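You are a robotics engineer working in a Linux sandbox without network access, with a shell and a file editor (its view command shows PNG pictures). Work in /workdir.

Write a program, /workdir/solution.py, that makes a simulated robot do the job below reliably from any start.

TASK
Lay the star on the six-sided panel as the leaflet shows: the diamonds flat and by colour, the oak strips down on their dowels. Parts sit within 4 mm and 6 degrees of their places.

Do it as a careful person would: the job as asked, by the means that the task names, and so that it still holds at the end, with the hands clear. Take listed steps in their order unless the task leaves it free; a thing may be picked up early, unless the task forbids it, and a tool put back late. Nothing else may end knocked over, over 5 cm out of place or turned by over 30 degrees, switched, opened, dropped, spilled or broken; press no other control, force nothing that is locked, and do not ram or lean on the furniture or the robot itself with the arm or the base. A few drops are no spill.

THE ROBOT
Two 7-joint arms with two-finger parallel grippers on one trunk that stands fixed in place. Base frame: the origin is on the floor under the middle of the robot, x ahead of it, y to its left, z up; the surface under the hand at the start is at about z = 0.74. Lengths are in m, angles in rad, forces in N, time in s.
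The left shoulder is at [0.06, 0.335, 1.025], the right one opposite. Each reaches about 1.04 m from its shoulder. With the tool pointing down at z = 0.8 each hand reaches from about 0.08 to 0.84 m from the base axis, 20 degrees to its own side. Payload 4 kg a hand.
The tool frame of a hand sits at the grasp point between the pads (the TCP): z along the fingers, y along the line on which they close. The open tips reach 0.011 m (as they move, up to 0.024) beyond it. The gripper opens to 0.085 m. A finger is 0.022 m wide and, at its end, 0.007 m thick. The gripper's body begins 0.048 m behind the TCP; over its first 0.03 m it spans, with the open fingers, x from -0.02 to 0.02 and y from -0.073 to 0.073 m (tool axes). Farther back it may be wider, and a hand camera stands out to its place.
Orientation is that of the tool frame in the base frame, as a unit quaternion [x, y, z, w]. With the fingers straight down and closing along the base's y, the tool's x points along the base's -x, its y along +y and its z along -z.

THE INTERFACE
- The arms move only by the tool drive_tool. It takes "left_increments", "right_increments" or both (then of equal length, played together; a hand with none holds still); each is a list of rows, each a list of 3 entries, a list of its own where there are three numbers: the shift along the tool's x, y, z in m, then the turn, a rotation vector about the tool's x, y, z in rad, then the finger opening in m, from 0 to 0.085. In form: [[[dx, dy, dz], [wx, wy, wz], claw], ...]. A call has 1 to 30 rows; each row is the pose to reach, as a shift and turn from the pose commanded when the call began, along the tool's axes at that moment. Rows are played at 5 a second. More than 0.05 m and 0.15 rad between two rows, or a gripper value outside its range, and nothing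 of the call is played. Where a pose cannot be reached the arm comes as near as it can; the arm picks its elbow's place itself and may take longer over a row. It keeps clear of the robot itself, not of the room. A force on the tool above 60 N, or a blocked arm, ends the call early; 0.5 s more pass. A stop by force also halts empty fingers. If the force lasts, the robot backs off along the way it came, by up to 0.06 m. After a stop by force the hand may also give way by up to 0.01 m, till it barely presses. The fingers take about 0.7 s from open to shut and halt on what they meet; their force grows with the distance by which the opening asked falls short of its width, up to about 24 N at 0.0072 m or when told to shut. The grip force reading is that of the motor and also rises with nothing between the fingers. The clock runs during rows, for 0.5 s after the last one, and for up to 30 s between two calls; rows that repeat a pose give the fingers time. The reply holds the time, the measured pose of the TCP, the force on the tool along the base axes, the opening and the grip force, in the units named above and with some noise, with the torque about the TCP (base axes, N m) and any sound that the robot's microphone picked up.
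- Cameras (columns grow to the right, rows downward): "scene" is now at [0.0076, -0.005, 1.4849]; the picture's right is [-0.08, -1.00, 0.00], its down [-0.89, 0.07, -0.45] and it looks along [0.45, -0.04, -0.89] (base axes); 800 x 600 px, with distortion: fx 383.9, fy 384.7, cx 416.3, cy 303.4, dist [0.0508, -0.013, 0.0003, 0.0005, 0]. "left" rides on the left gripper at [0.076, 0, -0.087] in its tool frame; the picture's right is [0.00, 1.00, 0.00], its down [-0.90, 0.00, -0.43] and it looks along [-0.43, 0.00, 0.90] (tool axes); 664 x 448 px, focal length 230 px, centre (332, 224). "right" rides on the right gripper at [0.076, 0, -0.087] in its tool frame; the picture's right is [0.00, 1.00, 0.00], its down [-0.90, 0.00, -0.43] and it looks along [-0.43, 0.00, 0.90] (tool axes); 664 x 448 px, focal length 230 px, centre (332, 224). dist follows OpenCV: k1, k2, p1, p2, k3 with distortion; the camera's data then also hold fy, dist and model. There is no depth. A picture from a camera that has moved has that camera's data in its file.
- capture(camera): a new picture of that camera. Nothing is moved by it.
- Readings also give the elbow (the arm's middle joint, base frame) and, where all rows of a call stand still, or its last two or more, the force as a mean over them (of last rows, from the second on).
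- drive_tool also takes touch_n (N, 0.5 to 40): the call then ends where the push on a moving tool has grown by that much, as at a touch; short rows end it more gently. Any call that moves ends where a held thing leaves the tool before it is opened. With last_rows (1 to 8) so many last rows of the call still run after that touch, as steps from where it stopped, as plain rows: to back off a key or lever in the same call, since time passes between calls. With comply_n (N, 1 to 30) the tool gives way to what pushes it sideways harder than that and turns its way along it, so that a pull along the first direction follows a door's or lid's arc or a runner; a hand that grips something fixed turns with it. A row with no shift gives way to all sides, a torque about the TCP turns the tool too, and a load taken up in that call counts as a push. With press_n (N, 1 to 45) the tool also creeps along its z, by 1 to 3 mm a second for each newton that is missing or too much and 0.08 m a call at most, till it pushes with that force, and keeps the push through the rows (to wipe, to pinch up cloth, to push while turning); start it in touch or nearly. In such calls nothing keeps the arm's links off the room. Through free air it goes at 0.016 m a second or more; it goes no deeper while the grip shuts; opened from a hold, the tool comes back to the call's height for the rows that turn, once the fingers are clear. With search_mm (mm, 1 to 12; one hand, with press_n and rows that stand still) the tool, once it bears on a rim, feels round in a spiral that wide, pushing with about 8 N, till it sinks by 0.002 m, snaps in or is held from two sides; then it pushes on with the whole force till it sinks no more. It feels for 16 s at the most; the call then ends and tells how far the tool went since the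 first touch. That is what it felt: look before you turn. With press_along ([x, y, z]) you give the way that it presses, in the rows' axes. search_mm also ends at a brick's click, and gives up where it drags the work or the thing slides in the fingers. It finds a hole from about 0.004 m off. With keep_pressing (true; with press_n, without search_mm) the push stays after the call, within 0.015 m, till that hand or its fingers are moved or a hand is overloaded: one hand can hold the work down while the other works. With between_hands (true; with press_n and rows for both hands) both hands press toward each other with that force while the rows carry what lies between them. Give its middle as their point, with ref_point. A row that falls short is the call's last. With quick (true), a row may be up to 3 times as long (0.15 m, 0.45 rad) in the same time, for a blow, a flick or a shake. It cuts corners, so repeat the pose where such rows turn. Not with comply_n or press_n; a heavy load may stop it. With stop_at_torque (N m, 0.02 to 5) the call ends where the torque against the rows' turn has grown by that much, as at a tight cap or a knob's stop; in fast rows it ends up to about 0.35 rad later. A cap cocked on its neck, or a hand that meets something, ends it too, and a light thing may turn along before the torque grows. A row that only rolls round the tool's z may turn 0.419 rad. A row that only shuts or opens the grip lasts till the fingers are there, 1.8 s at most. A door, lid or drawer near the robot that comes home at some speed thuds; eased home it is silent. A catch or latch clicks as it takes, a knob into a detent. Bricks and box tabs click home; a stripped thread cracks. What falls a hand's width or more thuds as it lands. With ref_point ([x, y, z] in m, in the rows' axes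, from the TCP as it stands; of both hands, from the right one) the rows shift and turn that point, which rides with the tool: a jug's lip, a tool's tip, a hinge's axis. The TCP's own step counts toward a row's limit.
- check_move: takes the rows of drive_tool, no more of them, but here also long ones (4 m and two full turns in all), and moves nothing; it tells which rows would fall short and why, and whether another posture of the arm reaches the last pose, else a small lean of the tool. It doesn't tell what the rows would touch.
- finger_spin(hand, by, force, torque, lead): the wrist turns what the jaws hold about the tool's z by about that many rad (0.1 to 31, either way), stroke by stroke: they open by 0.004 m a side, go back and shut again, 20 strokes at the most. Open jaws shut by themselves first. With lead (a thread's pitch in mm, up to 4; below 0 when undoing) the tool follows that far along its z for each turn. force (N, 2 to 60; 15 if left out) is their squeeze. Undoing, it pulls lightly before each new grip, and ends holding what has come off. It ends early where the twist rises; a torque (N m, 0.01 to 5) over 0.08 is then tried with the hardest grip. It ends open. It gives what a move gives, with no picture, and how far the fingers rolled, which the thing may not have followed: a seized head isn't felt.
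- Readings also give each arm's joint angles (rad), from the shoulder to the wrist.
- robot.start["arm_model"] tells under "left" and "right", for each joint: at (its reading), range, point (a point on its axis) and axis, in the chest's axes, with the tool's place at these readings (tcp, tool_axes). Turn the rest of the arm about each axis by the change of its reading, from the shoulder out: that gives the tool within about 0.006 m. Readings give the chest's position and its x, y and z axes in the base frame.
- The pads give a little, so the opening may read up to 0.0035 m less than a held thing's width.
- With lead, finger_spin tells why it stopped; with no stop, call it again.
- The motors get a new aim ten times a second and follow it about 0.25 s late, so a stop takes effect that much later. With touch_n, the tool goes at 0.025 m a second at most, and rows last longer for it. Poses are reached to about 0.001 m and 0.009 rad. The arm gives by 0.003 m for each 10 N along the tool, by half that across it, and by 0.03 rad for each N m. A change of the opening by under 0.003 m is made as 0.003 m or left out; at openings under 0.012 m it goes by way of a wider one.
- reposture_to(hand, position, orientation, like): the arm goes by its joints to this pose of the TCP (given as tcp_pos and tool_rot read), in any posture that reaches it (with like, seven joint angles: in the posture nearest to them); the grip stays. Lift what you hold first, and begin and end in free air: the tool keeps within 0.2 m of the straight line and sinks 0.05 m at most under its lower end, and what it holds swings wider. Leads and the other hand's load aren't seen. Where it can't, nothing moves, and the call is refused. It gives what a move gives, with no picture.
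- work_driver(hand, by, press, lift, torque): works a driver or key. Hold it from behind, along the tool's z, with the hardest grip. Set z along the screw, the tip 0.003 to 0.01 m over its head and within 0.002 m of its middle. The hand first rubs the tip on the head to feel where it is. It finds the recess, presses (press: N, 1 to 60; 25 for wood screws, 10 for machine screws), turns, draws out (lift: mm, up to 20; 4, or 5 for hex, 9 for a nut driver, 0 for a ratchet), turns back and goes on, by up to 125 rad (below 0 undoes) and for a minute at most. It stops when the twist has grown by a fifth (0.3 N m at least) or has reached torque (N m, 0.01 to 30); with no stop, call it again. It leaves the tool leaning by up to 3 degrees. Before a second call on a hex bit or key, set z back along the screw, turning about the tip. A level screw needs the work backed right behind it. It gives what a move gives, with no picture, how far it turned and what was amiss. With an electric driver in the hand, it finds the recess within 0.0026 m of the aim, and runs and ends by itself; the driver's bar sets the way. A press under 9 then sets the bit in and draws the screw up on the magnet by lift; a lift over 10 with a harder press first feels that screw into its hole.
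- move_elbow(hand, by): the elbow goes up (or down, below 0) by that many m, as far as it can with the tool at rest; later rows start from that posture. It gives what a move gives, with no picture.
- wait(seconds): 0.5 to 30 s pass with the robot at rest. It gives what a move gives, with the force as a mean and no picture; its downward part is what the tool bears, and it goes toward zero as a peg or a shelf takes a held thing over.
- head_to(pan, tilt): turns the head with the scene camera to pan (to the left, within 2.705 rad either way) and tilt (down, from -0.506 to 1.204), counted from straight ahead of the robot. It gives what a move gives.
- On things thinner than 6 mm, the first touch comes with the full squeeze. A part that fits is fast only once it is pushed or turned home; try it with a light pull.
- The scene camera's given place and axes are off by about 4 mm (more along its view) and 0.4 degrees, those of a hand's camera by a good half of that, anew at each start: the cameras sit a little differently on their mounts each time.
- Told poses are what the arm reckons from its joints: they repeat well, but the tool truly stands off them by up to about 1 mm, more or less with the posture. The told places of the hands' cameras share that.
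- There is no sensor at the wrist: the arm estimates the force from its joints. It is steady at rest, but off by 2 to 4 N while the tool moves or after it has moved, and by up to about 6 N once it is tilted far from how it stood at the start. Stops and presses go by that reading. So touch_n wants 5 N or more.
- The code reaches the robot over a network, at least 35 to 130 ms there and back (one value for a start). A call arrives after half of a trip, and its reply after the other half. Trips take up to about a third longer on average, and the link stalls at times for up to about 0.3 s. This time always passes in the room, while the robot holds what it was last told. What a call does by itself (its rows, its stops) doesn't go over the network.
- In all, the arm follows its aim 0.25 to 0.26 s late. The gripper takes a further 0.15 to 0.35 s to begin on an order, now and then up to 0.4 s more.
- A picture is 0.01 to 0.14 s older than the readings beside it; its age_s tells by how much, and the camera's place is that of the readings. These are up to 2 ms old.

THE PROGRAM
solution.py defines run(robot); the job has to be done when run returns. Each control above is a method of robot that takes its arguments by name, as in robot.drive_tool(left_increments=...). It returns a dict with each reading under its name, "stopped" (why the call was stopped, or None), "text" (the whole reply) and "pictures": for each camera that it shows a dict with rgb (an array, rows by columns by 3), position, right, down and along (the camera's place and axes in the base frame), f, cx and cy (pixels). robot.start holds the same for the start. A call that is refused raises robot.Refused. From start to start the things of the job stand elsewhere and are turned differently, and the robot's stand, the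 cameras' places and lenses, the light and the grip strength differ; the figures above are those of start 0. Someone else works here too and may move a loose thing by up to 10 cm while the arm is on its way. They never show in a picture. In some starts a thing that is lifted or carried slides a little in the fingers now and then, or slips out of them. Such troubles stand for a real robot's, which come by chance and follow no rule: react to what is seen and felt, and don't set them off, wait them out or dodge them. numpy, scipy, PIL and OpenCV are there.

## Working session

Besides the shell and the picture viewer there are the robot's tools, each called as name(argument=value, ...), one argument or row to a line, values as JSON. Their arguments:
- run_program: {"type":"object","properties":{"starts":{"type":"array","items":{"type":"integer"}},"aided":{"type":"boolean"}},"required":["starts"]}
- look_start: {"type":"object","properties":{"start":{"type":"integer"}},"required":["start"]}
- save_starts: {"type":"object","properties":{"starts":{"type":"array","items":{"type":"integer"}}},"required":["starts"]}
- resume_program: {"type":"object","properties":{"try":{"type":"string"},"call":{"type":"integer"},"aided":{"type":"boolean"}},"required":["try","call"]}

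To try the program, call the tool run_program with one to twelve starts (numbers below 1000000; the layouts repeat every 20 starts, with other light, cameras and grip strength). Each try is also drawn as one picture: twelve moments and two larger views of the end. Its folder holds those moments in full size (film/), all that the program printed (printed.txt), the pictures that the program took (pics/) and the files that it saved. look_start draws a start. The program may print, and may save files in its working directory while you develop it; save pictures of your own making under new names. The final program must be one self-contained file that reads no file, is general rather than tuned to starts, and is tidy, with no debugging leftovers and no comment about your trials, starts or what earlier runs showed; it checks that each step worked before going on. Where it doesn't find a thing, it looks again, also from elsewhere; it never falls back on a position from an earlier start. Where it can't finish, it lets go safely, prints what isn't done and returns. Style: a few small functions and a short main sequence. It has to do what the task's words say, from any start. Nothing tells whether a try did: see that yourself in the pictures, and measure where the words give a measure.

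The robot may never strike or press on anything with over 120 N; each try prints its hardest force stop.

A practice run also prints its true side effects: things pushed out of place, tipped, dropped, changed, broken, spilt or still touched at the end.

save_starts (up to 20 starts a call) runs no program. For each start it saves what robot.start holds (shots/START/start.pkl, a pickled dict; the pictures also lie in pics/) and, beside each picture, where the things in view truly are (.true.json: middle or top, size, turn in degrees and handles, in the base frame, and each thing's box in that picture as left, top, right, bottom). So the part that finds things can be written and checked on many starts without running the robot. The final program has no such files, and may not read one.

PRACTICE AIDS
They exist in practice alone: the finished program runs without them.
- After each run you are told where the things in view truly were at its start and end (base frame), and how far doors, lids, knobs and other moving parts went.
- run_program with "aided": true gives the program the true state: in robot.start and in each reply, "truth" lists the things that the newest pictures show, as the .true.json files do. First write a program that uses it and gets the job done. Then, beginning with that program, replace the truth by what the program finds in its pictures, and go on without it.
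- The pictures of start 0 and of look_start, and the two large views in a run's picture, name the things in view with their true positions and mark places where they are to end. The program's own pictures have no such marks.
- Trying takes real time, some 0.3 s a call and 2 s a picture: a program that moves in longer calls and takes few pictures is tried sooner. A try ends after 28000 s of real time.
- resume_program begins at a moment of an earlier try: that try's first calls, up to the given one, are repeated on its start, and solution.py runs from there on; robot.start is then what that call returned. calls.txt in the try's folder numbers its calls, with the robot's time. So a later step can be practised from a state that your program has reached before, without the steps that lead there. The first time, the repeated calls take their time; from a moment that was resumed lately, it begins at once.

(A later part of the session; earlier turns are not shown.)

```bash
cd /workdir; ls; wc -l src/*.py; cat src/a_geom.py src/b_vision.py
```

```text
build.sh
cols.pkl
dbg.py
ed.py
exp1.py
exp2.py
exp3.py
exp4.py
lib.py
lib0.py
m1.py
m2.py
m3.py
meas.pkl
mk_meas.py
old
panels.pkl
pics
runs
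sheet.py
shots
solution.py
src
start0
stats.py
summ.py
t1.py
t10.py
t2.py
t3.py
t4.py
t5.py
t6.py
t7.py
t8.py
t9.py
x.npy
  126 src/a_geom.py
  146 src/b_vision.py
  101 src/c_parts.py
   91 src/d_hand.py
   25 src/dev.py
  271 src/e_bench.py
  211 src/f_handling.py
  107 src/g_main.py
 1078 total
"""Lays the star top of the plant stand, step by step as its leaflet shows."""
from collections import Counter
from contextlib import suppress
from dataclasses import dataclass
from itertools import product

import cv2
import numpy as np
from scipy.spatial.transform import Rotation

inv, norm = np.linalg.inv, np.linalg.norm


# ---------------------------------------------------------------- geometry (metres, degrees, 4 x 4 poses)

def frame(x=0.0, y=0.0, z=0.0, rx=0.0, ry=0.0, rz=0.0):
    """The pose with this shift and this rotation vector."""
    pose = np.eye(4)
    pose[:3, :3] = cv2.Rodrigues(np.radians([rx, ry, rz]))[0]
    pose[:3, 3] = x, y, z
    return pose


def numbers(pose):
    """The six numbers from which frame() builds this pose."""
    return np.r_[pose[:3, 3], Rotation.from_matrix(pose[:3, :3]).as_rotvec(degrees=True)]


def apply(pose, points):
    return np.asarray(points) @ pose[:3, :3].T + pose[:3, 3]


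def yaw_of(pose):
    return np.degrees(np.arctan2(pose[1, 0], pose[0, 0]))


def tilt_of(pose):
    return np.degrees(np.arccos(np.clip(pose[2, 2], -1, 1)))


def levelled(pose, most=0.0):
    """The pose with its tilt cut down to at most so much."""
    axis = np.cross(pose[:3, 2], [0, 0, 1])
    turn = axis / (norm(axis) + 1e-9) * max(tilt_of(pose) - most, 0)
    return frame(*pose[:3, 3], *turn) @ frame(*-pose[:3, 3]) @ pose


def apart(a, b):
    """The level distance between two poses."""
    return norm(a[:2, 3] - b[:2, 3])


def ramp(value, low, high):
    return np.clip((value - low) / (high - low), 0, 1)


class Prism:
    """A convex upright solid, with sample points along its edges."""

    def __init__(self, outline, low, high):
        self.outline = np.array(outline, float)
        n = len(outline)
        top, foot = np.c_[outline, np.full(n, high)], np.c_[outline, np.full(n, low)]
        sides = np.cross(np.roll(top, -1, 0) - top, [0, 0, 1])
        self.corners = np.r_[top, foot]
        self.normals = np.r_[sides / norm(sides, axis=1)[:, None], [[0, 0, 1], [0, 0, -1]]]
        self.offsets = (self.corners @ self.normals.T).max(0)
        points, along, faces = [], [], []
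        for i in range(n):
            j = (i + 1) % n
            for a, b, pair in (top[i], top[j], (i, n)), (foot[i], foot[j], (i, n + 1)), (top[j], foot[j], (i, j)):
                count = int(np.sqrt(norm(b - a)) * 70)
                points += list(np.linspace(a, b, count + 2)[1:-1])
                along += [(b - a) / norm(b - a)] * count
                faces += [pair] * count
        self.points, self.along, self.faces = np.array(points), np.array(along), np.array(faces)
        self.on_rim = self.faces[:, 1] == n
        self.rim = self.points[self.on_rim]

    def distance(self, pose, points):
        """How far each point lies outside the solid (below 0: inside)."""
        return (apply(inv(pose), points) @ self.normals.T - self.offsets).max(-1)

    def hides(self, pose, eye, points, margin):
        """Which points the solid, grown by the margin, hides from the eye."""
        back = inv(pose)
        start = apply(back, eye)
        rate = (apply(back, points) - start) @ self.normals.T + 1e-12
        reach = (self.offsets + margin - self.normals @ start) / rate
        return np.where(rate < 0, reach, 0).max(1) < np.where(rate > 0, reach, 1).min(1).clip(None, 1)


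def box(x, ys, low, high):
    return Prism([(-x, min(ys)), (x, min(ys)), (x, max(ys)), (-x, max(ys))], low, high)


# ---------------------------------------------------------------- the kit and the gripper

THICK = 0.016
DOWEL_HEIGHT = 0.008
PANEL = Prism([apply(frame(rz=30 + 60 * k), [0.1147, 0, 0])[:2] for k in range(6)], -0.012, 0)
DIAMOND = Prism([(0.0408, 0), (0, 0.02355), (-0.0408, 0), (0, -0.02355)], -THICK / 2, THICK / 2)
STRIP = Prism([(0.057, 0.008), (-0.057, 0.008), (-0.0478, -0.008), (0.0478, -0.008)], -THICK / 2, THICK / 2)
DOWN = frame(ry=180)
CAMERA_PLACE = 0.076, 0, -0.087
ARM, WRIST = 0.726, 0.33    # from the shoulder to the wrist with the elbow a little bent, and on to the pads
POSTURE = [-0.3, 0.4, -0.4, 1.7, 0.2, 1.1, 2.0]    # joint angles with the elbow up and the wrist free to turn


def shape_of(kind):
    return {"panel": PANEL, "oak": STRIP}.get(kind, DIAMOND)


def tip_reach(width):
    """How far the fingertips reach beyond the tool's centre at this opening."""
    return np.interp(width, [0.02, 0.041, 0.06, 0.085], [0.024, 0.023, 0.0195, 0.011])


def fingers(width):
    """The two fingers as boxes in the tool's frame."""
    tip = tip_reach(width)
    tiers = (0.011, 0.0075, tip), (0.013, 0.014, tip - 0.02), (0.02, 0.035, tip - 0.04)
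    return [box(x, (s * width / 2, s * (width / 2 + thick)), -0.06, end) for x, thick, end in tiers for s in (1, -1)]


PALM = box(0.02, (-0.075, 0.075), -0.1, -0.045)


# ---------------------------------------------------------------- seeing

class View:
    """A picture with its camera. The mount corrects the camera's told place; the tool's fingers hide part of it."""

    def __init__(self, picture, mount=np.eye(4), grey=(1, 1, 1), tool=None, width=0.0):
        self.told = frame(*picture["position"])
        axes = np.c_[picture["right"], picture["down"], picture["along"]]
        self.told[:3, :3] = Rotation.from_matrix(axes).as_matrix()
        self.pose, self.grey = self.told @ mount, np.array(grey, np.float32)
        self.focal = np.array([picture["f"], picture.get("fy", picture["f"])])
        self.centre = np.array([picture["cx"], picture["cy"]]) - 0.5
        self.radial = picture.get("dist", [0, 0])[:2]
        self.image = cv2.GaussianBlur(picture["rgb"].astype(np.float32), (0, 0), 0.6)
        self.tool = tool
        self.hiders = [] if tool is None else [(solid, tool, 0.001) for solid in [PALM, *fingers(width)]]

    def pixels(self, local):
        flat = local[..., :2] / np.maximum(local[..., 2:], 0.01)
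        r2 = np.minimum((flat ** 2).sum(-1, keepdims=True), 3)
        return flat * (1 + self.radial[0] * r2 + self.radial[1] * r2 ** 2) * self.focal + self.centre

    def project(self, points):
        return self.pixels(apply(inv(self.pose), points))

    def sample(self, uv):
        uv = np.array(uv, np.float32, ndmin=3)
        return cv2.remap(self.image, uv[..., 0], uv[..., 1], cv2.INTER_LINEAR, borderMode=cv2.BORDER_REPLICATE)

    def sees(self, points, hiders=()):
        uv = self.project(points)
        seen = ((uv > 4) & (uv < np.array(self.image.shape[1::-1]) - 5)).all(1)
        for solid, pose, margin in [*self.hiders, *hiders]:
            seen[seen] = ~solid.hides(pose, self.pose[:3, 3], points[seen], margin)
        return seen

    def colours(self, points, hiders=()):
        """The colours of those points that can be seen."""
        return self.sample(self.project(points))[0][self.sees(points, hiders)]


def likeness(rgb, grey, kind):
    """How well colours fit a kind of part, from 0 to 1, given the camera's grey."""
    red, green, blue = np.moveaxis(np.log(rgb / grey + 3), -1, 0)
    redder, yellower = red - green, green - blue
    teal, orange = ramp(-redder, 0.25, 0.45), ramp(redder - 0.6 * yellower, 0.1, 0.16)
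    if kind == "cream":
        pale = np.maximum(ramp(yellower, 0.08, 0.13), ramp(rgb[..., 1], 235, 250))
        return pale * ramp(-yellower, -0.33, -0.27) * ramp(-redder, -0.17, -0.12) * (1 - teal)
    return {"teal": teal, "orange": orange, "blue": ramp(-yellower, 0.08, 0.17) * (1 - teal),
            "oak": ramp(redder + yellower, 0.6, 0.74) * (1 - orange), "panel": ramp(rgb.max(-1), 60, 150)}[kind]


def spot(view, kinds, centre, half, hiders=(), cell=0.002):
    """Rough poses of things whose tops lie in a level square: (score, kind, pose), best first."""
    ticks = np.arange(-half, half, cell)
    grid = np.stack(np.meshgrid(ticks, ticks, 0.0, indexing="ij"), -1)[:, :, 0] + centre
    seen = view.sees(grid.reshape(-1, 3), hiders).reshape(grid.shape[:2])
    rgb = view.sample(view.project(grid))
    down, right = np.gradient(np.log(rgb + 30), axis=(0, 1))
    edges = ((down + 1j * right) ** 2).sum(-1)
    edges = edges / (abs(edges) + 0.003) * cv2.erode(seen.astype(np.uint8), None)
    layers = [cv2.GaussianBlur(part.astype(np.float32), (0, 0), 0.8) for part in (edges.real, edges.imag)]
    found = []
    for kind in kinds:
        shape = shape_of(kind)
        colour = (likeness(rgb, view.grey, kind) * seen).astype(np.float32)
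        yaws = np.arange(-30, 30, 3) if kind == "panel" else np.arange(-90, 90, 5)
        scores = np.array([match_outline(layers, colour, shape, yaw, cell) for yaw in yaws])
        best = scores.max(0)
        for i, j in np.argwhere((best > 0.15) & (best == cv2.dilate(best, np.ones((11, 11))))):
            top = frame(*grid[i, j], rz=yaws[scores[:, i, j].argmax()])
            found.append((best[i, j], kind, top @ frame(z=-shape.corners[0, 2])))
    return sorted(found, key=lambda item: -item[0])


def match_outline(layers, colour, shape, yaw, cell):
    """At every cell, how well the top face, turned so, meets edges along its rim and its colour within."""
    turn = frame(rz=yaw)
    radius = int(norm(shape.outline, axis=1).max() / cell) + 2
    cells = np.rint(apply(turn, shape.rim)[:, :2] / cell).astype(int) + radius
    along = apply(turn, shape.along[shape.on_rim])
    wanted = np.zeros((2 * radius + 1,) * 2, complex)
    np.add.at(wanted, tuple(cells.T), -(along[:, 0] + 1j * along[:, 1]) ** 2 / len(cells))
    face = cv2.fillConvexPoly(np.zeros(wanted.shape, np.float32), cv2.convexHull(cells[:, ::-1].astype(np.int32)), 1)
    real, imaginary, inside = (cv2.filter2D(layer, -1, kernel, borderType=cv2.BORDER_CONSTANT) for layer, kernel in
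                               zip([*layers, colour], (wanted.real, wanted.imag, face / face.sum())))
    return (real + imaginary) * inside


def match_edges(view, shape, seen_as, reach, hiders):
    """For a shape posed in the camera's frame: its edge points in sight, their normals in the picture,
    the picture's edges within reach of them, and how clear these are."""
    eye = inv(seen_as)[:3, 3]
    breadth = (shape.normals @ eye - shape.offsets) / (eye @ eye) * view.focal[0] * THICK
    keep = (breadth[shape.faces] > 1.5).any(1)
    keep[keep] = view.sees(apply(view.pose @ seen_as, shape.points[keep]), hiders)
    points = shape.points[keep]
    if len(points) == 0:
        return points, points[:, :2], points[:, :2], points[:, 0]
    uv = view.pixels(apply(seen_as, points))
    along = view.pixels(apply(seen_as, points + 0.001 * shape.along[keep])) - uv
    along /= norm(along, axis=1)[:, None] + 1e-9
    across = along[:, ::-1] * [-1, 1]
    steps = np.arange(-reach - 1, reach + 1.01, 0.5)
    line = uv[:, None] + steps[:, None] * across[:, None]
    profile = sum(view.sample(line + k * along[:, None]) for k in (-1.3, 0, 1.3)) / 3
    slope = norm(profile[:, 2:] - profile[:, :-2], axis=2) / (profile[:, 1:-1].max(2) + 60)
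    before, mid, after = slope[:, :-2], slope[:, 1:-1], slope[:, 2:]
    peaks = np.where((mid >= before) & (mid > after), np.minimum(mid, 0.08 + 0.1 * mid), 0)
    peaks *= np.exp(-(steps[2:-2] / reach) ** 2)
    at = np.arange(len(points)), peaks.argmax(1)
    shift = steps[2:-2][at[1]] + 0.25 * ((before - after) / (before - 2 * mid + after - 1e-9))[at].clip(-1, 1)
    return points, across, uv + shift[:, None] * across, ramp(mid[at], 0.015, 0.05) * (peaks[at] > 0)


def fit_edges(sights, spread, reaches):
    """Finds the unknowns that lay shapes' edges on those in the pictures, and how well each edge point then fits.

    A sight is (view, shape, a function from the unknowns to the shape's pose in the camera's frame, hiders).
    The spread says how far each unknown is expected to lie from 0; the reaches are search widths in pixels."""
    spread = np.array(spread, float)
    x = np.zeros(len(spread))

    def misses(values):
        return np.concatenate([((view.pixels(apply(model(values), points)) - edge) * across).sum(1)
                               for (view, _, model, _), (points, across, edge, _) in zip(sights, matches)])

    for reach in reaches:
        matches = [match_edges(view, shape, model(x), reach, hiders) for view, shape, model, hiders in sights]
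        clear, miss = np.concatenate([match[3] for match in matches]), misses(x)
        slopes = np.array([(misses(x + 0.01 * step) - miss) / 0.01 for step in np.diag(spread)])
        change = np.zeros(len(x))
        for scale in reach / np.array([2, 4, 5, 5]):
            weighted = slopes * clear / (1 + ((miss + change @ slopes) / scale) ** 2) / (reach / 2) ** 2
            change = np.linalg.solve(weighted @ slopes.T + np.eye(len(x)), -weighted @ miss - x / spread)
        x = x + change * spread
    return x, clear * np.exp(-(misses(x) / 0.9) ** 2)


def fit_pose(views, shape, guess, spread, hiders=(), reaches=(6, 4, 2.5, 2)):
    sights = [(view, shape, lambda x, seen=inv(view.pose) @ guess: seen @ frame(*x), hiders) for view in views]
    x, fits = fit_edges(sights, spread, reaches)
    return guess @ frame(*x), fits
```

```bash
cd /workdir; cat src/c_parts.py src/d_hand.py
```

```text
# ---------------------------------------------------------------- telling how a part lies

@dataclass(eq=False)
class Part:
    kind: str
    pose: np.ndarray

    @property
    def shape(self):
        return shape_of(self.kind)

    @property
    def width(self):
        return THICK if self.kind == "oak" else 0.0408

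    @property
    def roll(self):
        """The quarter turns about its length that bring the face now on top to +z."""
        return max((0, 90, 180, -90) if self.kind == "oak" else (0,), key=lambda angle: (self.pose @ frame(rx=angle))[2, 2])

    @property
    def upright(self):
        return self.pose @ frame(rx=self.roll)

    @property
    def twins(self):
        """The poses that amount to the same."""
        return [self.pose] if self.kind == "oak" else [self.pose, self.pose @ frame(rz=180)]


def merit(fits):
    return (fits - 0.35).sum()


def best_fit(views, shape, guesses, spread, hiders):
    """The pose and the fits of the best edge fit from several guesses."""
    trials = [fit_pose(views, shape, guess, spread, hiders, (8, 5, 3, 2)) for guess in guesses]
    return max(trials, key=lambda trial: merit(trial[1]))


def has_edges(views, part, hiders=()):
    """Whether every view shows the part's edges where they should be."""
    fits = [fit_pose([view], part.shape, part.pose, np.full(6, 1e-4), hiders, (2,))[1] for view in views]
    print('   edges', part.kind, [(len(f), round(float(f.sum() / max(len(f), 1)), 2)) for f in fits], end='')  #DBG
    return all(fit.sum() >= 0.35 * len(fit) for fit in fits) and sum(map(np.sum, fits)) > 20


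def shows(views, part, hiders):
    """Whether the part is really there, by its edges and by the colour of its upper face, glare apart."""
    face = apply(part.upright, part.shape.rim * [0.6, 0.6, 1])
    colours = [(view.colours(face, hiders), view.grey) for view in views]
    like = np.concatenate([likeness(rgb[rgb.max(1) < 250], grey, part.kind) for rgb, grey in colours])
    sharp = has_edges(views, part, hiders)  #DBG
    print(' colour', len(like), round(float(like.sum() / max(len(like), 1)), 2))  #DBG
    return sharp and like.sum() >= 0.2 * len(like)  #DBG
    return has_edges(views, part, hiders) and like.sum() >= 0.2 * len(like)


def hole_marks(view, pose):
    """For each hole of a strip that should be in sight, how uneven the wood is there."""
    sight = apply(inv(pose), view.pose[:3, 3])
    patch = np.array([[(x, y, -THICK / 2) for x in np.linspace(-0.008, 0.008, 17)] for y in (-0.002, 0, 0.002)])
    for hole in apply(pose, [patch - [0.03, 0, 0], patch + [0.03, 0, 0]]):
        if -sight[2] > 0.2 * norm(sight) and view.sees(hole.reshape(-1, 3)).all():
            shade = np.log(view.sample(view.project(hole)).mean(-1) + 10)
            yield np.std(shade - np.linspace(shade[:, 0], shade[:, -1], 17).T)


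def search_pose(views, part, hiders):
    """Fits a part spotted in the first view, from ever more guesses until its edges agree with all views."""
    ray = part.pose[:3, 3] - views[0].pose[:3, 3]
    turns = [frame(rx=angle) for angle in ((0, 90, 180, -90) if part.kind == "oak" else (0, 0))]
    spread, dice = np.array([0.003, 0.003, 0.004, 12, 6, 3]), np.random.default_rng(0)
    pose = part.pose
    for attempt in range(14):
        rises = np.linspace(-0.009, 0.027, 5)
        wide = [frame(*ray / ray[2] * rise) @ part.pose @ frame(*dice.normal(0, 1.5, 6) * spread * bool(attempt)) @ turn
                for rise in rises for turn in turns]
        pose, fits = best_fit(views, part.shape, [pose, *wide], spread, hiders)
        for _ in range(3):
            near = [pose @ frame(*dice.normal(0, 0.6, 6) * spread) @ turn for turn in turns]
            pose, fits = best_fit(views, part.shape, [pose, *near], spread, hiders)
        if fits.sum() > 0.75 * len(fits):
            break
    return pose, fits


def measure(views, part, hiders):
    """The exact pose of a part spotted in the first view, or None. A strip's -z is the face with the holes."""
    pose, fits = search_pose(views, part, hiders)

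    def holes_below(side):
        marks = [mark for view in views for mark in hole_marks(view, side) if part.kind == "oak"]
        print('   holes', np.array(marks) * 100) if marks else 0  #DBG
        return sum(mark - (0.15 if side[2, 2] < -0.7 else 0.04) for mark in marks) + 0.001 * side[2, 2]

    found = Part(part.kind, max(pose, pose @ frame(ry=180), key=holes_below))
    print('  measure', part.kind, mm(found.upright), 'roll', found.roll, 'fit', round(fits.sum() / max(len(fits), 1), 2))  #DBG
    return found.pose if fits.sum() > 0.5 * len(fits) and shows(views, found, hiders) else None


# ---------------------------------------------------------------- moving

class Trouble(Exception):
    """A step did not work; the job looks again and retries."""


class Hand:
    def __init__(self, robot, side):
        self.robot, self.side, self.reply = robot, side, robot.start
        self.sign = 1 if side == "left" else -1
        self.shoulder = np.array([0.06, self.sign * 0.335, 1.025])
        self.opening, self.mount, self.grey = 0.085, np.eye(4), np.ones(3)
        self.ready = False      # whether its camera has been calibrated
        self.cramped = True     # whether the arm may be in a posture that hinders it
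        self.held = None        # the part between the fingers, posed in the tool's frame

    def read(self, name):
        return np.array(self.reply[f"{self.side}_{name}"])

    @property
    def pose(self):
        pose = frame(*self.read("tcp_pos"))
        pose[:3, :3] = Rotation.from_quat(self.read("tool_rot")).as_matrix()
        return pose

    def heading(self, pose):
        """The way the camera faces, counted within the wrist's one turn of travel."""
        return self.sign * ((self.sign * yaw_of(pose @ DOWN) + 60) % 360 - 60)

    def strain(self, pose):
        """How ill the pose suits the wrist, whose travel is shorter far out on the hand's own side."""
        turned = self.sign * self.heading(pose)
        spare = min(turned + 36 - 135 * max(self.sign * pose[1, 3] - 0.22, 0), 277 - turned)
        return abs(turned - 80) / 200 + max(20 - spare, 0) / 10 + 20 * (spare < 0)

    def lean(self, pose):
        """The turn towards the shoulder that the tool needs for the arm to reach this far."""
        inward = self.shoulder - apply(pose, [0, 0, 0.02])
        far, axis = norm(inward), np.cross(inward, pose[:3, 2])
        cosines = -pose[:3, 2] @ inward / far, (far ** 2 + WRIST ** 2 - ARM ** 2) / (2 * far * WRIST)
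        angle, allowed = np.degrees(np.arccos(np.clip(cosines, -1, 1)))
        return max(angle - allowed, 0) * axis / (norm(axis) + 1e-9)

    def reachable(self, pose):
        pads = apply(pose, [0, 0, 0.02])
        return frame(*pads, *self.lean(pose)) @ frame(*-pads) @ pose

    def path(self, goals, step):
        """Poses along straight lines through the goals, never turning through the wrist's stop."""
        def unwrapped(pose):
            heading = self.heading(pose)
            return np.r_[pose[:3, 3], numbers(frame(rz=-heading) @ pose @ DOWN)[3:], heading]

        corners, poses = [unwrapped(pose) for pose in (self.pose, *map(self.reachable, goals))], []
        for start, end in zip(corners, corners[1:]):
            way = end - start
            count = int(max(norm(way[:3]) / step, (norm(way[3:6]) + abs(way[6])) / 7.5)) + 1
            poses += [frame(*p[:3], rz=p[6]) @ frame(0, 0, 0, *p[3:6]) @ DOWN
                      for p in np.linspace(start, end, count + 1)[1:]]
        return poses

    def move(self, *goals, step=0.04, dwell=1, **options):
        """Drives through the goals, leaning where they are far; False if the hand was stopped or fell short."""
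        origin, poses = self.pose, self.path(goals, step)
        poses += poses[-1:] * dwell
        for chunk in np.array_split(np.array(poses), (len(poses) + 22) // 23):
            rows = [numbers(inv(origin) @ pose) for pose in chunk]
            rows = [[row[:3].tolist(), np.radians(row[3:]).tolist(), float(self.opening)] for row in rows]
            self.reply = self.robot.drive_tool(**{f"{self.side}_increments": rows}, **options)
            origin = chunk[-1]
            left_over = numbers(inv(self.pose) @ origin)
            if self.reply["stopped"] or norm(left_over[:3]) > 0.008 or norm(left_over[3:]) > 3:
                log_short(self, origin, options)  #DBG
                return False
        return True

    def grip(self, opening):
        self.opening = opening
        self.move(self.pose, dwell=4)

    def holds(self):
        return self.opening == 0 and self.read("width") > 0.008

    def look(self):
        """A view from the hand's camera, placed by the tool so that both share the arm's error."""
        picture = self.robot.capture(camera=self.side)["pictures"][self.side]
        picture = dict(picture, position=apply(self.pose, CAMERA_PLACE))
        keep(picture, self)  #DBG
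        return View(picture, self.mount, self.grey, self.pose, float(self.read("width")))
```

```bash
cd /workdir; cat src/e_bench.py
```

```text
# ---------------------------------------------------------------- the work place

def strip_at(angle):
    return Part("oak", frame(rz=angle) @ frame(0.0913, 0, THICK / 2, rz=-90))


def star_at(kind, angle):
    return Part(kind, frame(rz=angle) @ frame(0.0415, 0, THICK / 2))


def cream_at(angle):
    return Part("cream", frame(rz=angle) @ frame(0.0719, 0, THICK / 2, rz=90))


# The leaflet's steps 2 to 7, in the panel's frame; angles count to the left from the far side.
LEAFLET = [
    strip_at(0), strip_at(60), strip_at(-60),
    cream_at(30), cream_at(-30),
    star_at("teal", 0), star_at("orange", 60), star_at("blue", -60),
    cream_at(90), cream_at(-90), star_at("blue", 120), star_at("orange", -120), star_at("teal", 180),
    cream_at(150), cream_at(-150),
    strip_at(120), strip_at(-120), strip_at(180),
]
KIT = Counter(place.kind for place in LEAFLET)
DOWELS = np.array([apply(place.pose, [x, 0, -0.003]) for place in LEAFLET if place.kind == "oak" for x in (-0.03, 0.03)])


class Bench:
    """The hands, and what is known of the panel, the parts laid on it and the loose ones."""

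    def __init__(self, robot):
        self.robot = robot
        self.hands = [Hand(robot, "left"), Hand(robot, "right")]
        self.hand = self.hands[0]                       # the one at work
        self.home = self.panel = frame(0.55, 0, 0.76)   # the work area, until the panel is seen
        self.pressed = []                               # places of the leaflet where a part was felt to be down
        self.laid = []                                  # those of them where it was then seen to sit well
        self.loose = []
        self.visits = []                                # where the hands have gone for a part; what is still there waits
        self.best, self.setbacks = -1, 0                # the most parts laid so far, and the rounds since

    def next_place(self):
        return next((place for place in LEAFLET if place not in self.laid), None)

    def missing(self):
        """The kinds of which a part is unaccounted for."""
        return list(KIT - Counter(part.kind for part in [*self.laid, *self.loose]))

    def on_panel(self, part):
        return apart(part.pose, self.panel) < 0.13

    def visits_to(self, part):
        return sum(apart(part.pose, pose) < 0.025 for pose in self.visits)

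    def strays(self):
        """The loose parts on the panel, the topmost first, but for sightings that have often come to nothing."""
        parts = [part for part in self.loose if self.on_panel(part) and self.visits_to(part) < 6]
        return sorted(parts, key=lambda part: -part.pose[2, 3])

    def built(self, margin=-0.0005, but=None):
        """The panel and its parts as (shape, pose, margin)."""
        return [(PANEL, self.panel, margin)] + [(place.shape, self.panel @ place.pose, margin)
                                                for place in self.laid if place is not but]

    def clearance(self, points, but=None):
        """How far the points stay from everything known, dowels included."""
        gaps = [part.shape.distance(part.pose, points).min() for part in self.loose if part is not but]
        gaps += [shape.distance(pose, points).min() for shape, pose, _ in self.built()]
        return min(*gaps, norm(points[:, None] - apply(self.panel, DOWELS), axis=2).min() - 0.004)

    def above(self, x, y, height, heading):
        """A tool pose pointing down, counted from where the panel first lay."""
        return frame(*self.home[:3, 3] + [x, y, height], rz=heading) @ DOWN


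def travel(bench, hand, goal):
    """Up, across and down, turning only upright and well clear of the leaflet."""
    def passing(pose, back):
        pose = levelled(pose @ DOWN) @ DOWN if back else pose.copy()
        pose[2, 3] = max(pose[2, 3], bench.home[2, 3] + 0.067)
        pose[0, 3] = min(pose[0, 3], bench.home[0, 3] + 0.1) if back else pose[0, 3]
        return pose

    turning = abs(hand.heading(goal) - hand.heading(hand.pose)) > 25
    stops = [hand.pose]
    for pose in passing(hand.pose, False), passing(hand.pose, turning), passing(goal, turning), passing(goal, False):
        if norm(pose - stops[-1]) > 0.003 and norm(pose - goal) > 0.003:
            stops.append(pose)
    if not hand.move(*stops[1:], goal, step=0.03 if hand.held else 0.045, dwell=3):
        hand.cramped = not hand.reply["stopped"]
        raise Trouble(hand.reply["stopped"] or "the hand did not arrive")


def unwind(bench, hand):
    """Takes the hand into free air and has the arm go into its working posture."""
    free = frame(0.42, hand.sign * 0.36, 1.05)
    with suppress(Trouble):
        travel(bench, hand, free @ frame(rz=hand.heading(hand.pose)) @ DOWN)
    hand.cramped = False
    turn = Rotation.from_matrix((frame(rz=hand.sign * 60) @ DOWN)[:3, :3])
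    hand.reply = bench.robot.reposture_to(hand=hand.side, position=free[:3, 3].tolist(),
                                          orientation=turn.as_quat().tolist(), like=POSTURE)
    print('unwound', hand.side, hand.reply['time_s'], mm(hand.pose @ DOWN), hand.read('joint angles'), hand.read('elbow'))  #DBG


def withdraw(hand):
    """Draws the fingers straight back from whatever they were at, and brings the tool upright."""
    back = hand.pose @ frame(z=-0.02)
    hand.move(back, levelled(frame(z=0.02) @ back @ DOWN) @ DOWN, step=0.015)


def park(bench, hand):
    rest = bench.above(-0.05, hand.sign * 0.42, 0.22, hand.sign * 60)
    if norm(hand.pose - rest) > 0.1:
        travel(bench, hand, rest)


def take_turn(bench, hand):
    for other in bench.hands:
        if other is not hand:
            park(bench, other)
    bench.hand = hand
    return hand


def look_from(bench, hand, stops):
    """A view from each of these tool poses, the nearest first."""
    views = []
    for stop in sorted(stops, key=lambda pose: apart(pose, hand.pose)):
        travel(bench, hand, stop)
        views.append(hand.look())
    return views


# ---------------------------------------------------------------- finding the panel and the parts

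def sight_panel(view, centre, half):
    """The rough pose of the panel, or None."""
    found = spot(view, ["panel"], centre, half, cell=0.003)
    print('panel score', found and found[0][0])  #DBG
    return found[0][2] if found and found[0][0] > 0.45 else None


def find_panel(bench):
    """Looks for the bare panel with the head, both hands out of the way."""
    for hand in bench.hands:
        park(bench, hand)
    for pan in 0.0, 0.45, -0.45:
        bench.robot.head_to(pan=pan, tilt=1.05)
        pose = sight_panel(View(bench.robot.capture(camera="scene")["pictures"]["scene"]), bench.home[:3, 3], 0.4)
        if pose is not None:
            bench.home = bench.panel = pose
            return
    raise Trouble("the panel is not in sight")


def calibrate(bench, hand):
    """Learns the panel's height by touch and, from three sides of it, where the camera really sits and its grey."""
    views, guess = [], bench.panel.copy()
    hand.opening = 0.0
    for heading in hand.sign * np.array([210, 100, -10]):
        over = frame(*bench.panel[:3, 3], rz=heading)
        if len(views) == 1:
            travel(bench, hand, over @ frame(z=0.045) @ DOWN)
            if hand.move(hand.pose @ frame(z=0.035), step=0.0015, touch_n=6):
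                raise Trouble("the panel was not felt")
            guess[2, 3] = hand.pose[2, 3] - tip_reach(0)
        views += look_from(bench, hand, [over @ frame(0.04, 0, 0.11) @ DOWN])
    sights = [(view, PANEL, lambda x, told=view.told: inv(told @ frame(*x[6:])) @ guess @ frame(*x[:6]), ())
              for view in views]
    x, fits = fit_edges(sights, [0.01, 0.01, 1e-5, 0.03, 0.03, 3] + [0.004] * 3 + [0.4] * 3, (20, 12, 8, 4, 2, 2))
    print('calibrated', hand.side, mm(guess @ frame(*x[:6])), mm(frame(*x[6:])), fits.mean())  #DBG
    if fits.sum() <= 0.75 * len(fits):
        raise Trouble("the panel's outline was not clear")
    bench.home = bench.panel = guess @ frame(*x[:6])
    mat = apply(bench.panel, PANEL.rim * [1.17, 1.17, 1])
    grey = np.median(np.concatenate([view.colours(mat, bench.built()) for view in views]), axis=0)
    hand.mount, hand.grey, hand.ready = frame(*x[6:]), grey / grey[1], True
    print('grey', grey)  #DBG


def track_panel(bench, views):
    """Refits the panel, with the strips on it, searching more widely if it has moved."""
    pieces = [Part("panel", np.eye(4))] + [place for place in bench.laid if place.kind == "oak"]
    hiders, start = bench.built(-0.0015), bench.panel
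    for wide in range(3):
        if wide == 2:
            start = sight_panel(views[0], bench.panel[:3, 3], 0.25)
            if start is None:
                break
        level = frame(*start[:2, 3], bench.home[2, 3], rz=yaw_of(start))
        sights = [(view, piece.shape, lambda x, seen=inv(view.pose) @ level, at=piece.pose: seen @ frame(*x) @ at, hiders)
                  for view in views for piece in pieces]
        spread = [0.008, 0.008, 0.0006, 0.1, 0.1, 3] if wide else [0.002, 0.002, 0.0006, 0.1, 0.1, 0.7]
        x, fits = fit_edges(sights, spread, (20, 12, 8, 4, 2.5, 2) if wide else (5, 3, 2, 2))
        print('  panel', mm(level @ frame(*x)), len(fits), round(fits.sum() / max(len(fits), 1), 2))  #DBG
        if fits.sum() > max(30, 0.4 * len(fits)):
            bench.panel = level @ frame(*x)
            return
    raise Trouble("the panel is not where it was")


def enter(bench, spotted):
    """Enters spotted parts among the loose ones, leaving out echoes and laid parts, and returns them."""
    def overlap(a, b):
        return a.kind == b.kind and (apart(a.pose, b.pose) < 0.03 or b.shape.distance(b.pose, a.pose[:3, 3]) < 0.002)

    def is_laid(part):
        pose = inv(bench.panel) @ part.pose
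        return any(place.kind == part.kind and apart(pose, place.pose) < 0.02 and abs(pose[:3, 0] @ place.pose[:3, 0]) > 0.95
                   for place in bench.laid)

    fresh = []
    for score, kind, pose in sorted(spotted, key=lambda item: -item[0]):
        if score > 0.27 and not any(overlap(Part(kind, pose), other) for other in fresh):
            fresh.append(Part(kind, pose))
            print('   spot', kind, round(float(score), 2), mm(pose)[[0, 1, 2, 5]]) if not is_laid(fresh[-1]) and not any(overlap(fresh[-1], o) for o in bench.loose) else 0  #DBG
    fresh = [part for part in fresh if not is_laid(part)]
    bench.loose = fresh + [old for old in bench.loose if not any(overlap(old, part) for part in fresh)]
    return fresh


def note_parts(bench, view, centre, half, sought=()):
    """Notes the parts that this view shows on the board and, of the kinds sought or missing, on the panel."""
    covered = [(PANEL, bench.panel @ frame(z=0.012), 0)]
    fresh = enter(bench, spot(view, KIT, [*centre, bench.home[2, 3] + 0.002], half, covered))
    kinds = sorted({*sought, *bench.missing()})
    raised = [item for rise in (0.014, 0.023, 0.032) for item in spot(view, kinds, bench.panel[:3, 3] + [0, 0, rise], 0.17)]
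    fresh += enter(bench, [item for item in raised if apart(item[2], bench.panel) < 0.14])
    return [part for part in fresh if part in bench.loose]


def survey(bench, hand, x=0.0, y=0.25):
    """Looks over the hand's side of the table from two places."""
    for ahead in 0.09, -0.04:
        travel(bench, hand, bench.above(x + ahead + 0.04, hand.sign * y, 0.2, hand.sign * 5))
        note_parts(bench, hand.look(), bench.home[:2, 3] + [x + ahead - 0.03, hand.sign * y], 0.26)


def misfit(place, pose):
    """How far a part's worst corner is from its place on the panel: sideways, and in height."""
    offs = min((apply(pose, place.shape.corners) - apply(twin, place.shape.corners) for twin in place.twins), key=norm)
    return norm(offs[:, :2], axis=1).max(), abs(offs[:, 2]).max()


def sits_well(bench, views, place):
    """Whether the views show a part of the right kind lying flat in this place."""
    hiders, spread = bench.built(but=place), np.array([0.002, 0.002, 0.002, 1.5, 1.5, 2])
    shifts = (0, 0), (0.007, 0), (-0.007, 0), (0, 0.006), (0, -0.006)
    pose = best_fit(views, place.shape, [bench.panel @ place.pose @ frame(*shift) for shift in shifts], spread, hiders)[0]
    sideways, upwards = misfit(place, inv(bench.panel) @ pose)
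    print('  placed', LEAFLET.index(place), place.kind, mm(inv(bench.panel @ place.pose) @ pose), np.array([sideways, upwards]) * 1e3, end='')  #DBG
    return shows(views, Part(place.kind, pose), hiders) and sideways < 0.0036 and upwards < 0.0065


def review(bench, hand):
    """Looks at the panel from two sides and notes which places are well filled; anything else on it is loose."""
    withdraw(hand)
    hand.opening = 0.085
    over = frame(*bench.panel[:3, 3], rz=hand.sign * np.clip(hand.sign * hand.heading(hand.pose), 0, 240))
    views = look_from(bench, hand, [over @ frame(0.035, side, 0.13) @ DOWN for side in (-0.055, 0.055)])
    track_panel(bench, views)
    bench.loose = [part for part in bench.loose if not bench.on_panel(part)]
    bench.laid = bench.pressed
    bench.laid = [place for place in bench.pressed if sits_well(bench, views, place)]
    if len(bench.laid) > bench.best:
        bench.best, bench.setbacks = len(bench.laid), 0
    if bench.setbacks or bench.missing():
        note_parts(bench, views[bench.setbacks % 2], bench.panel[:2, 3], 0.24, KIT if bench.setbacks else ())
```

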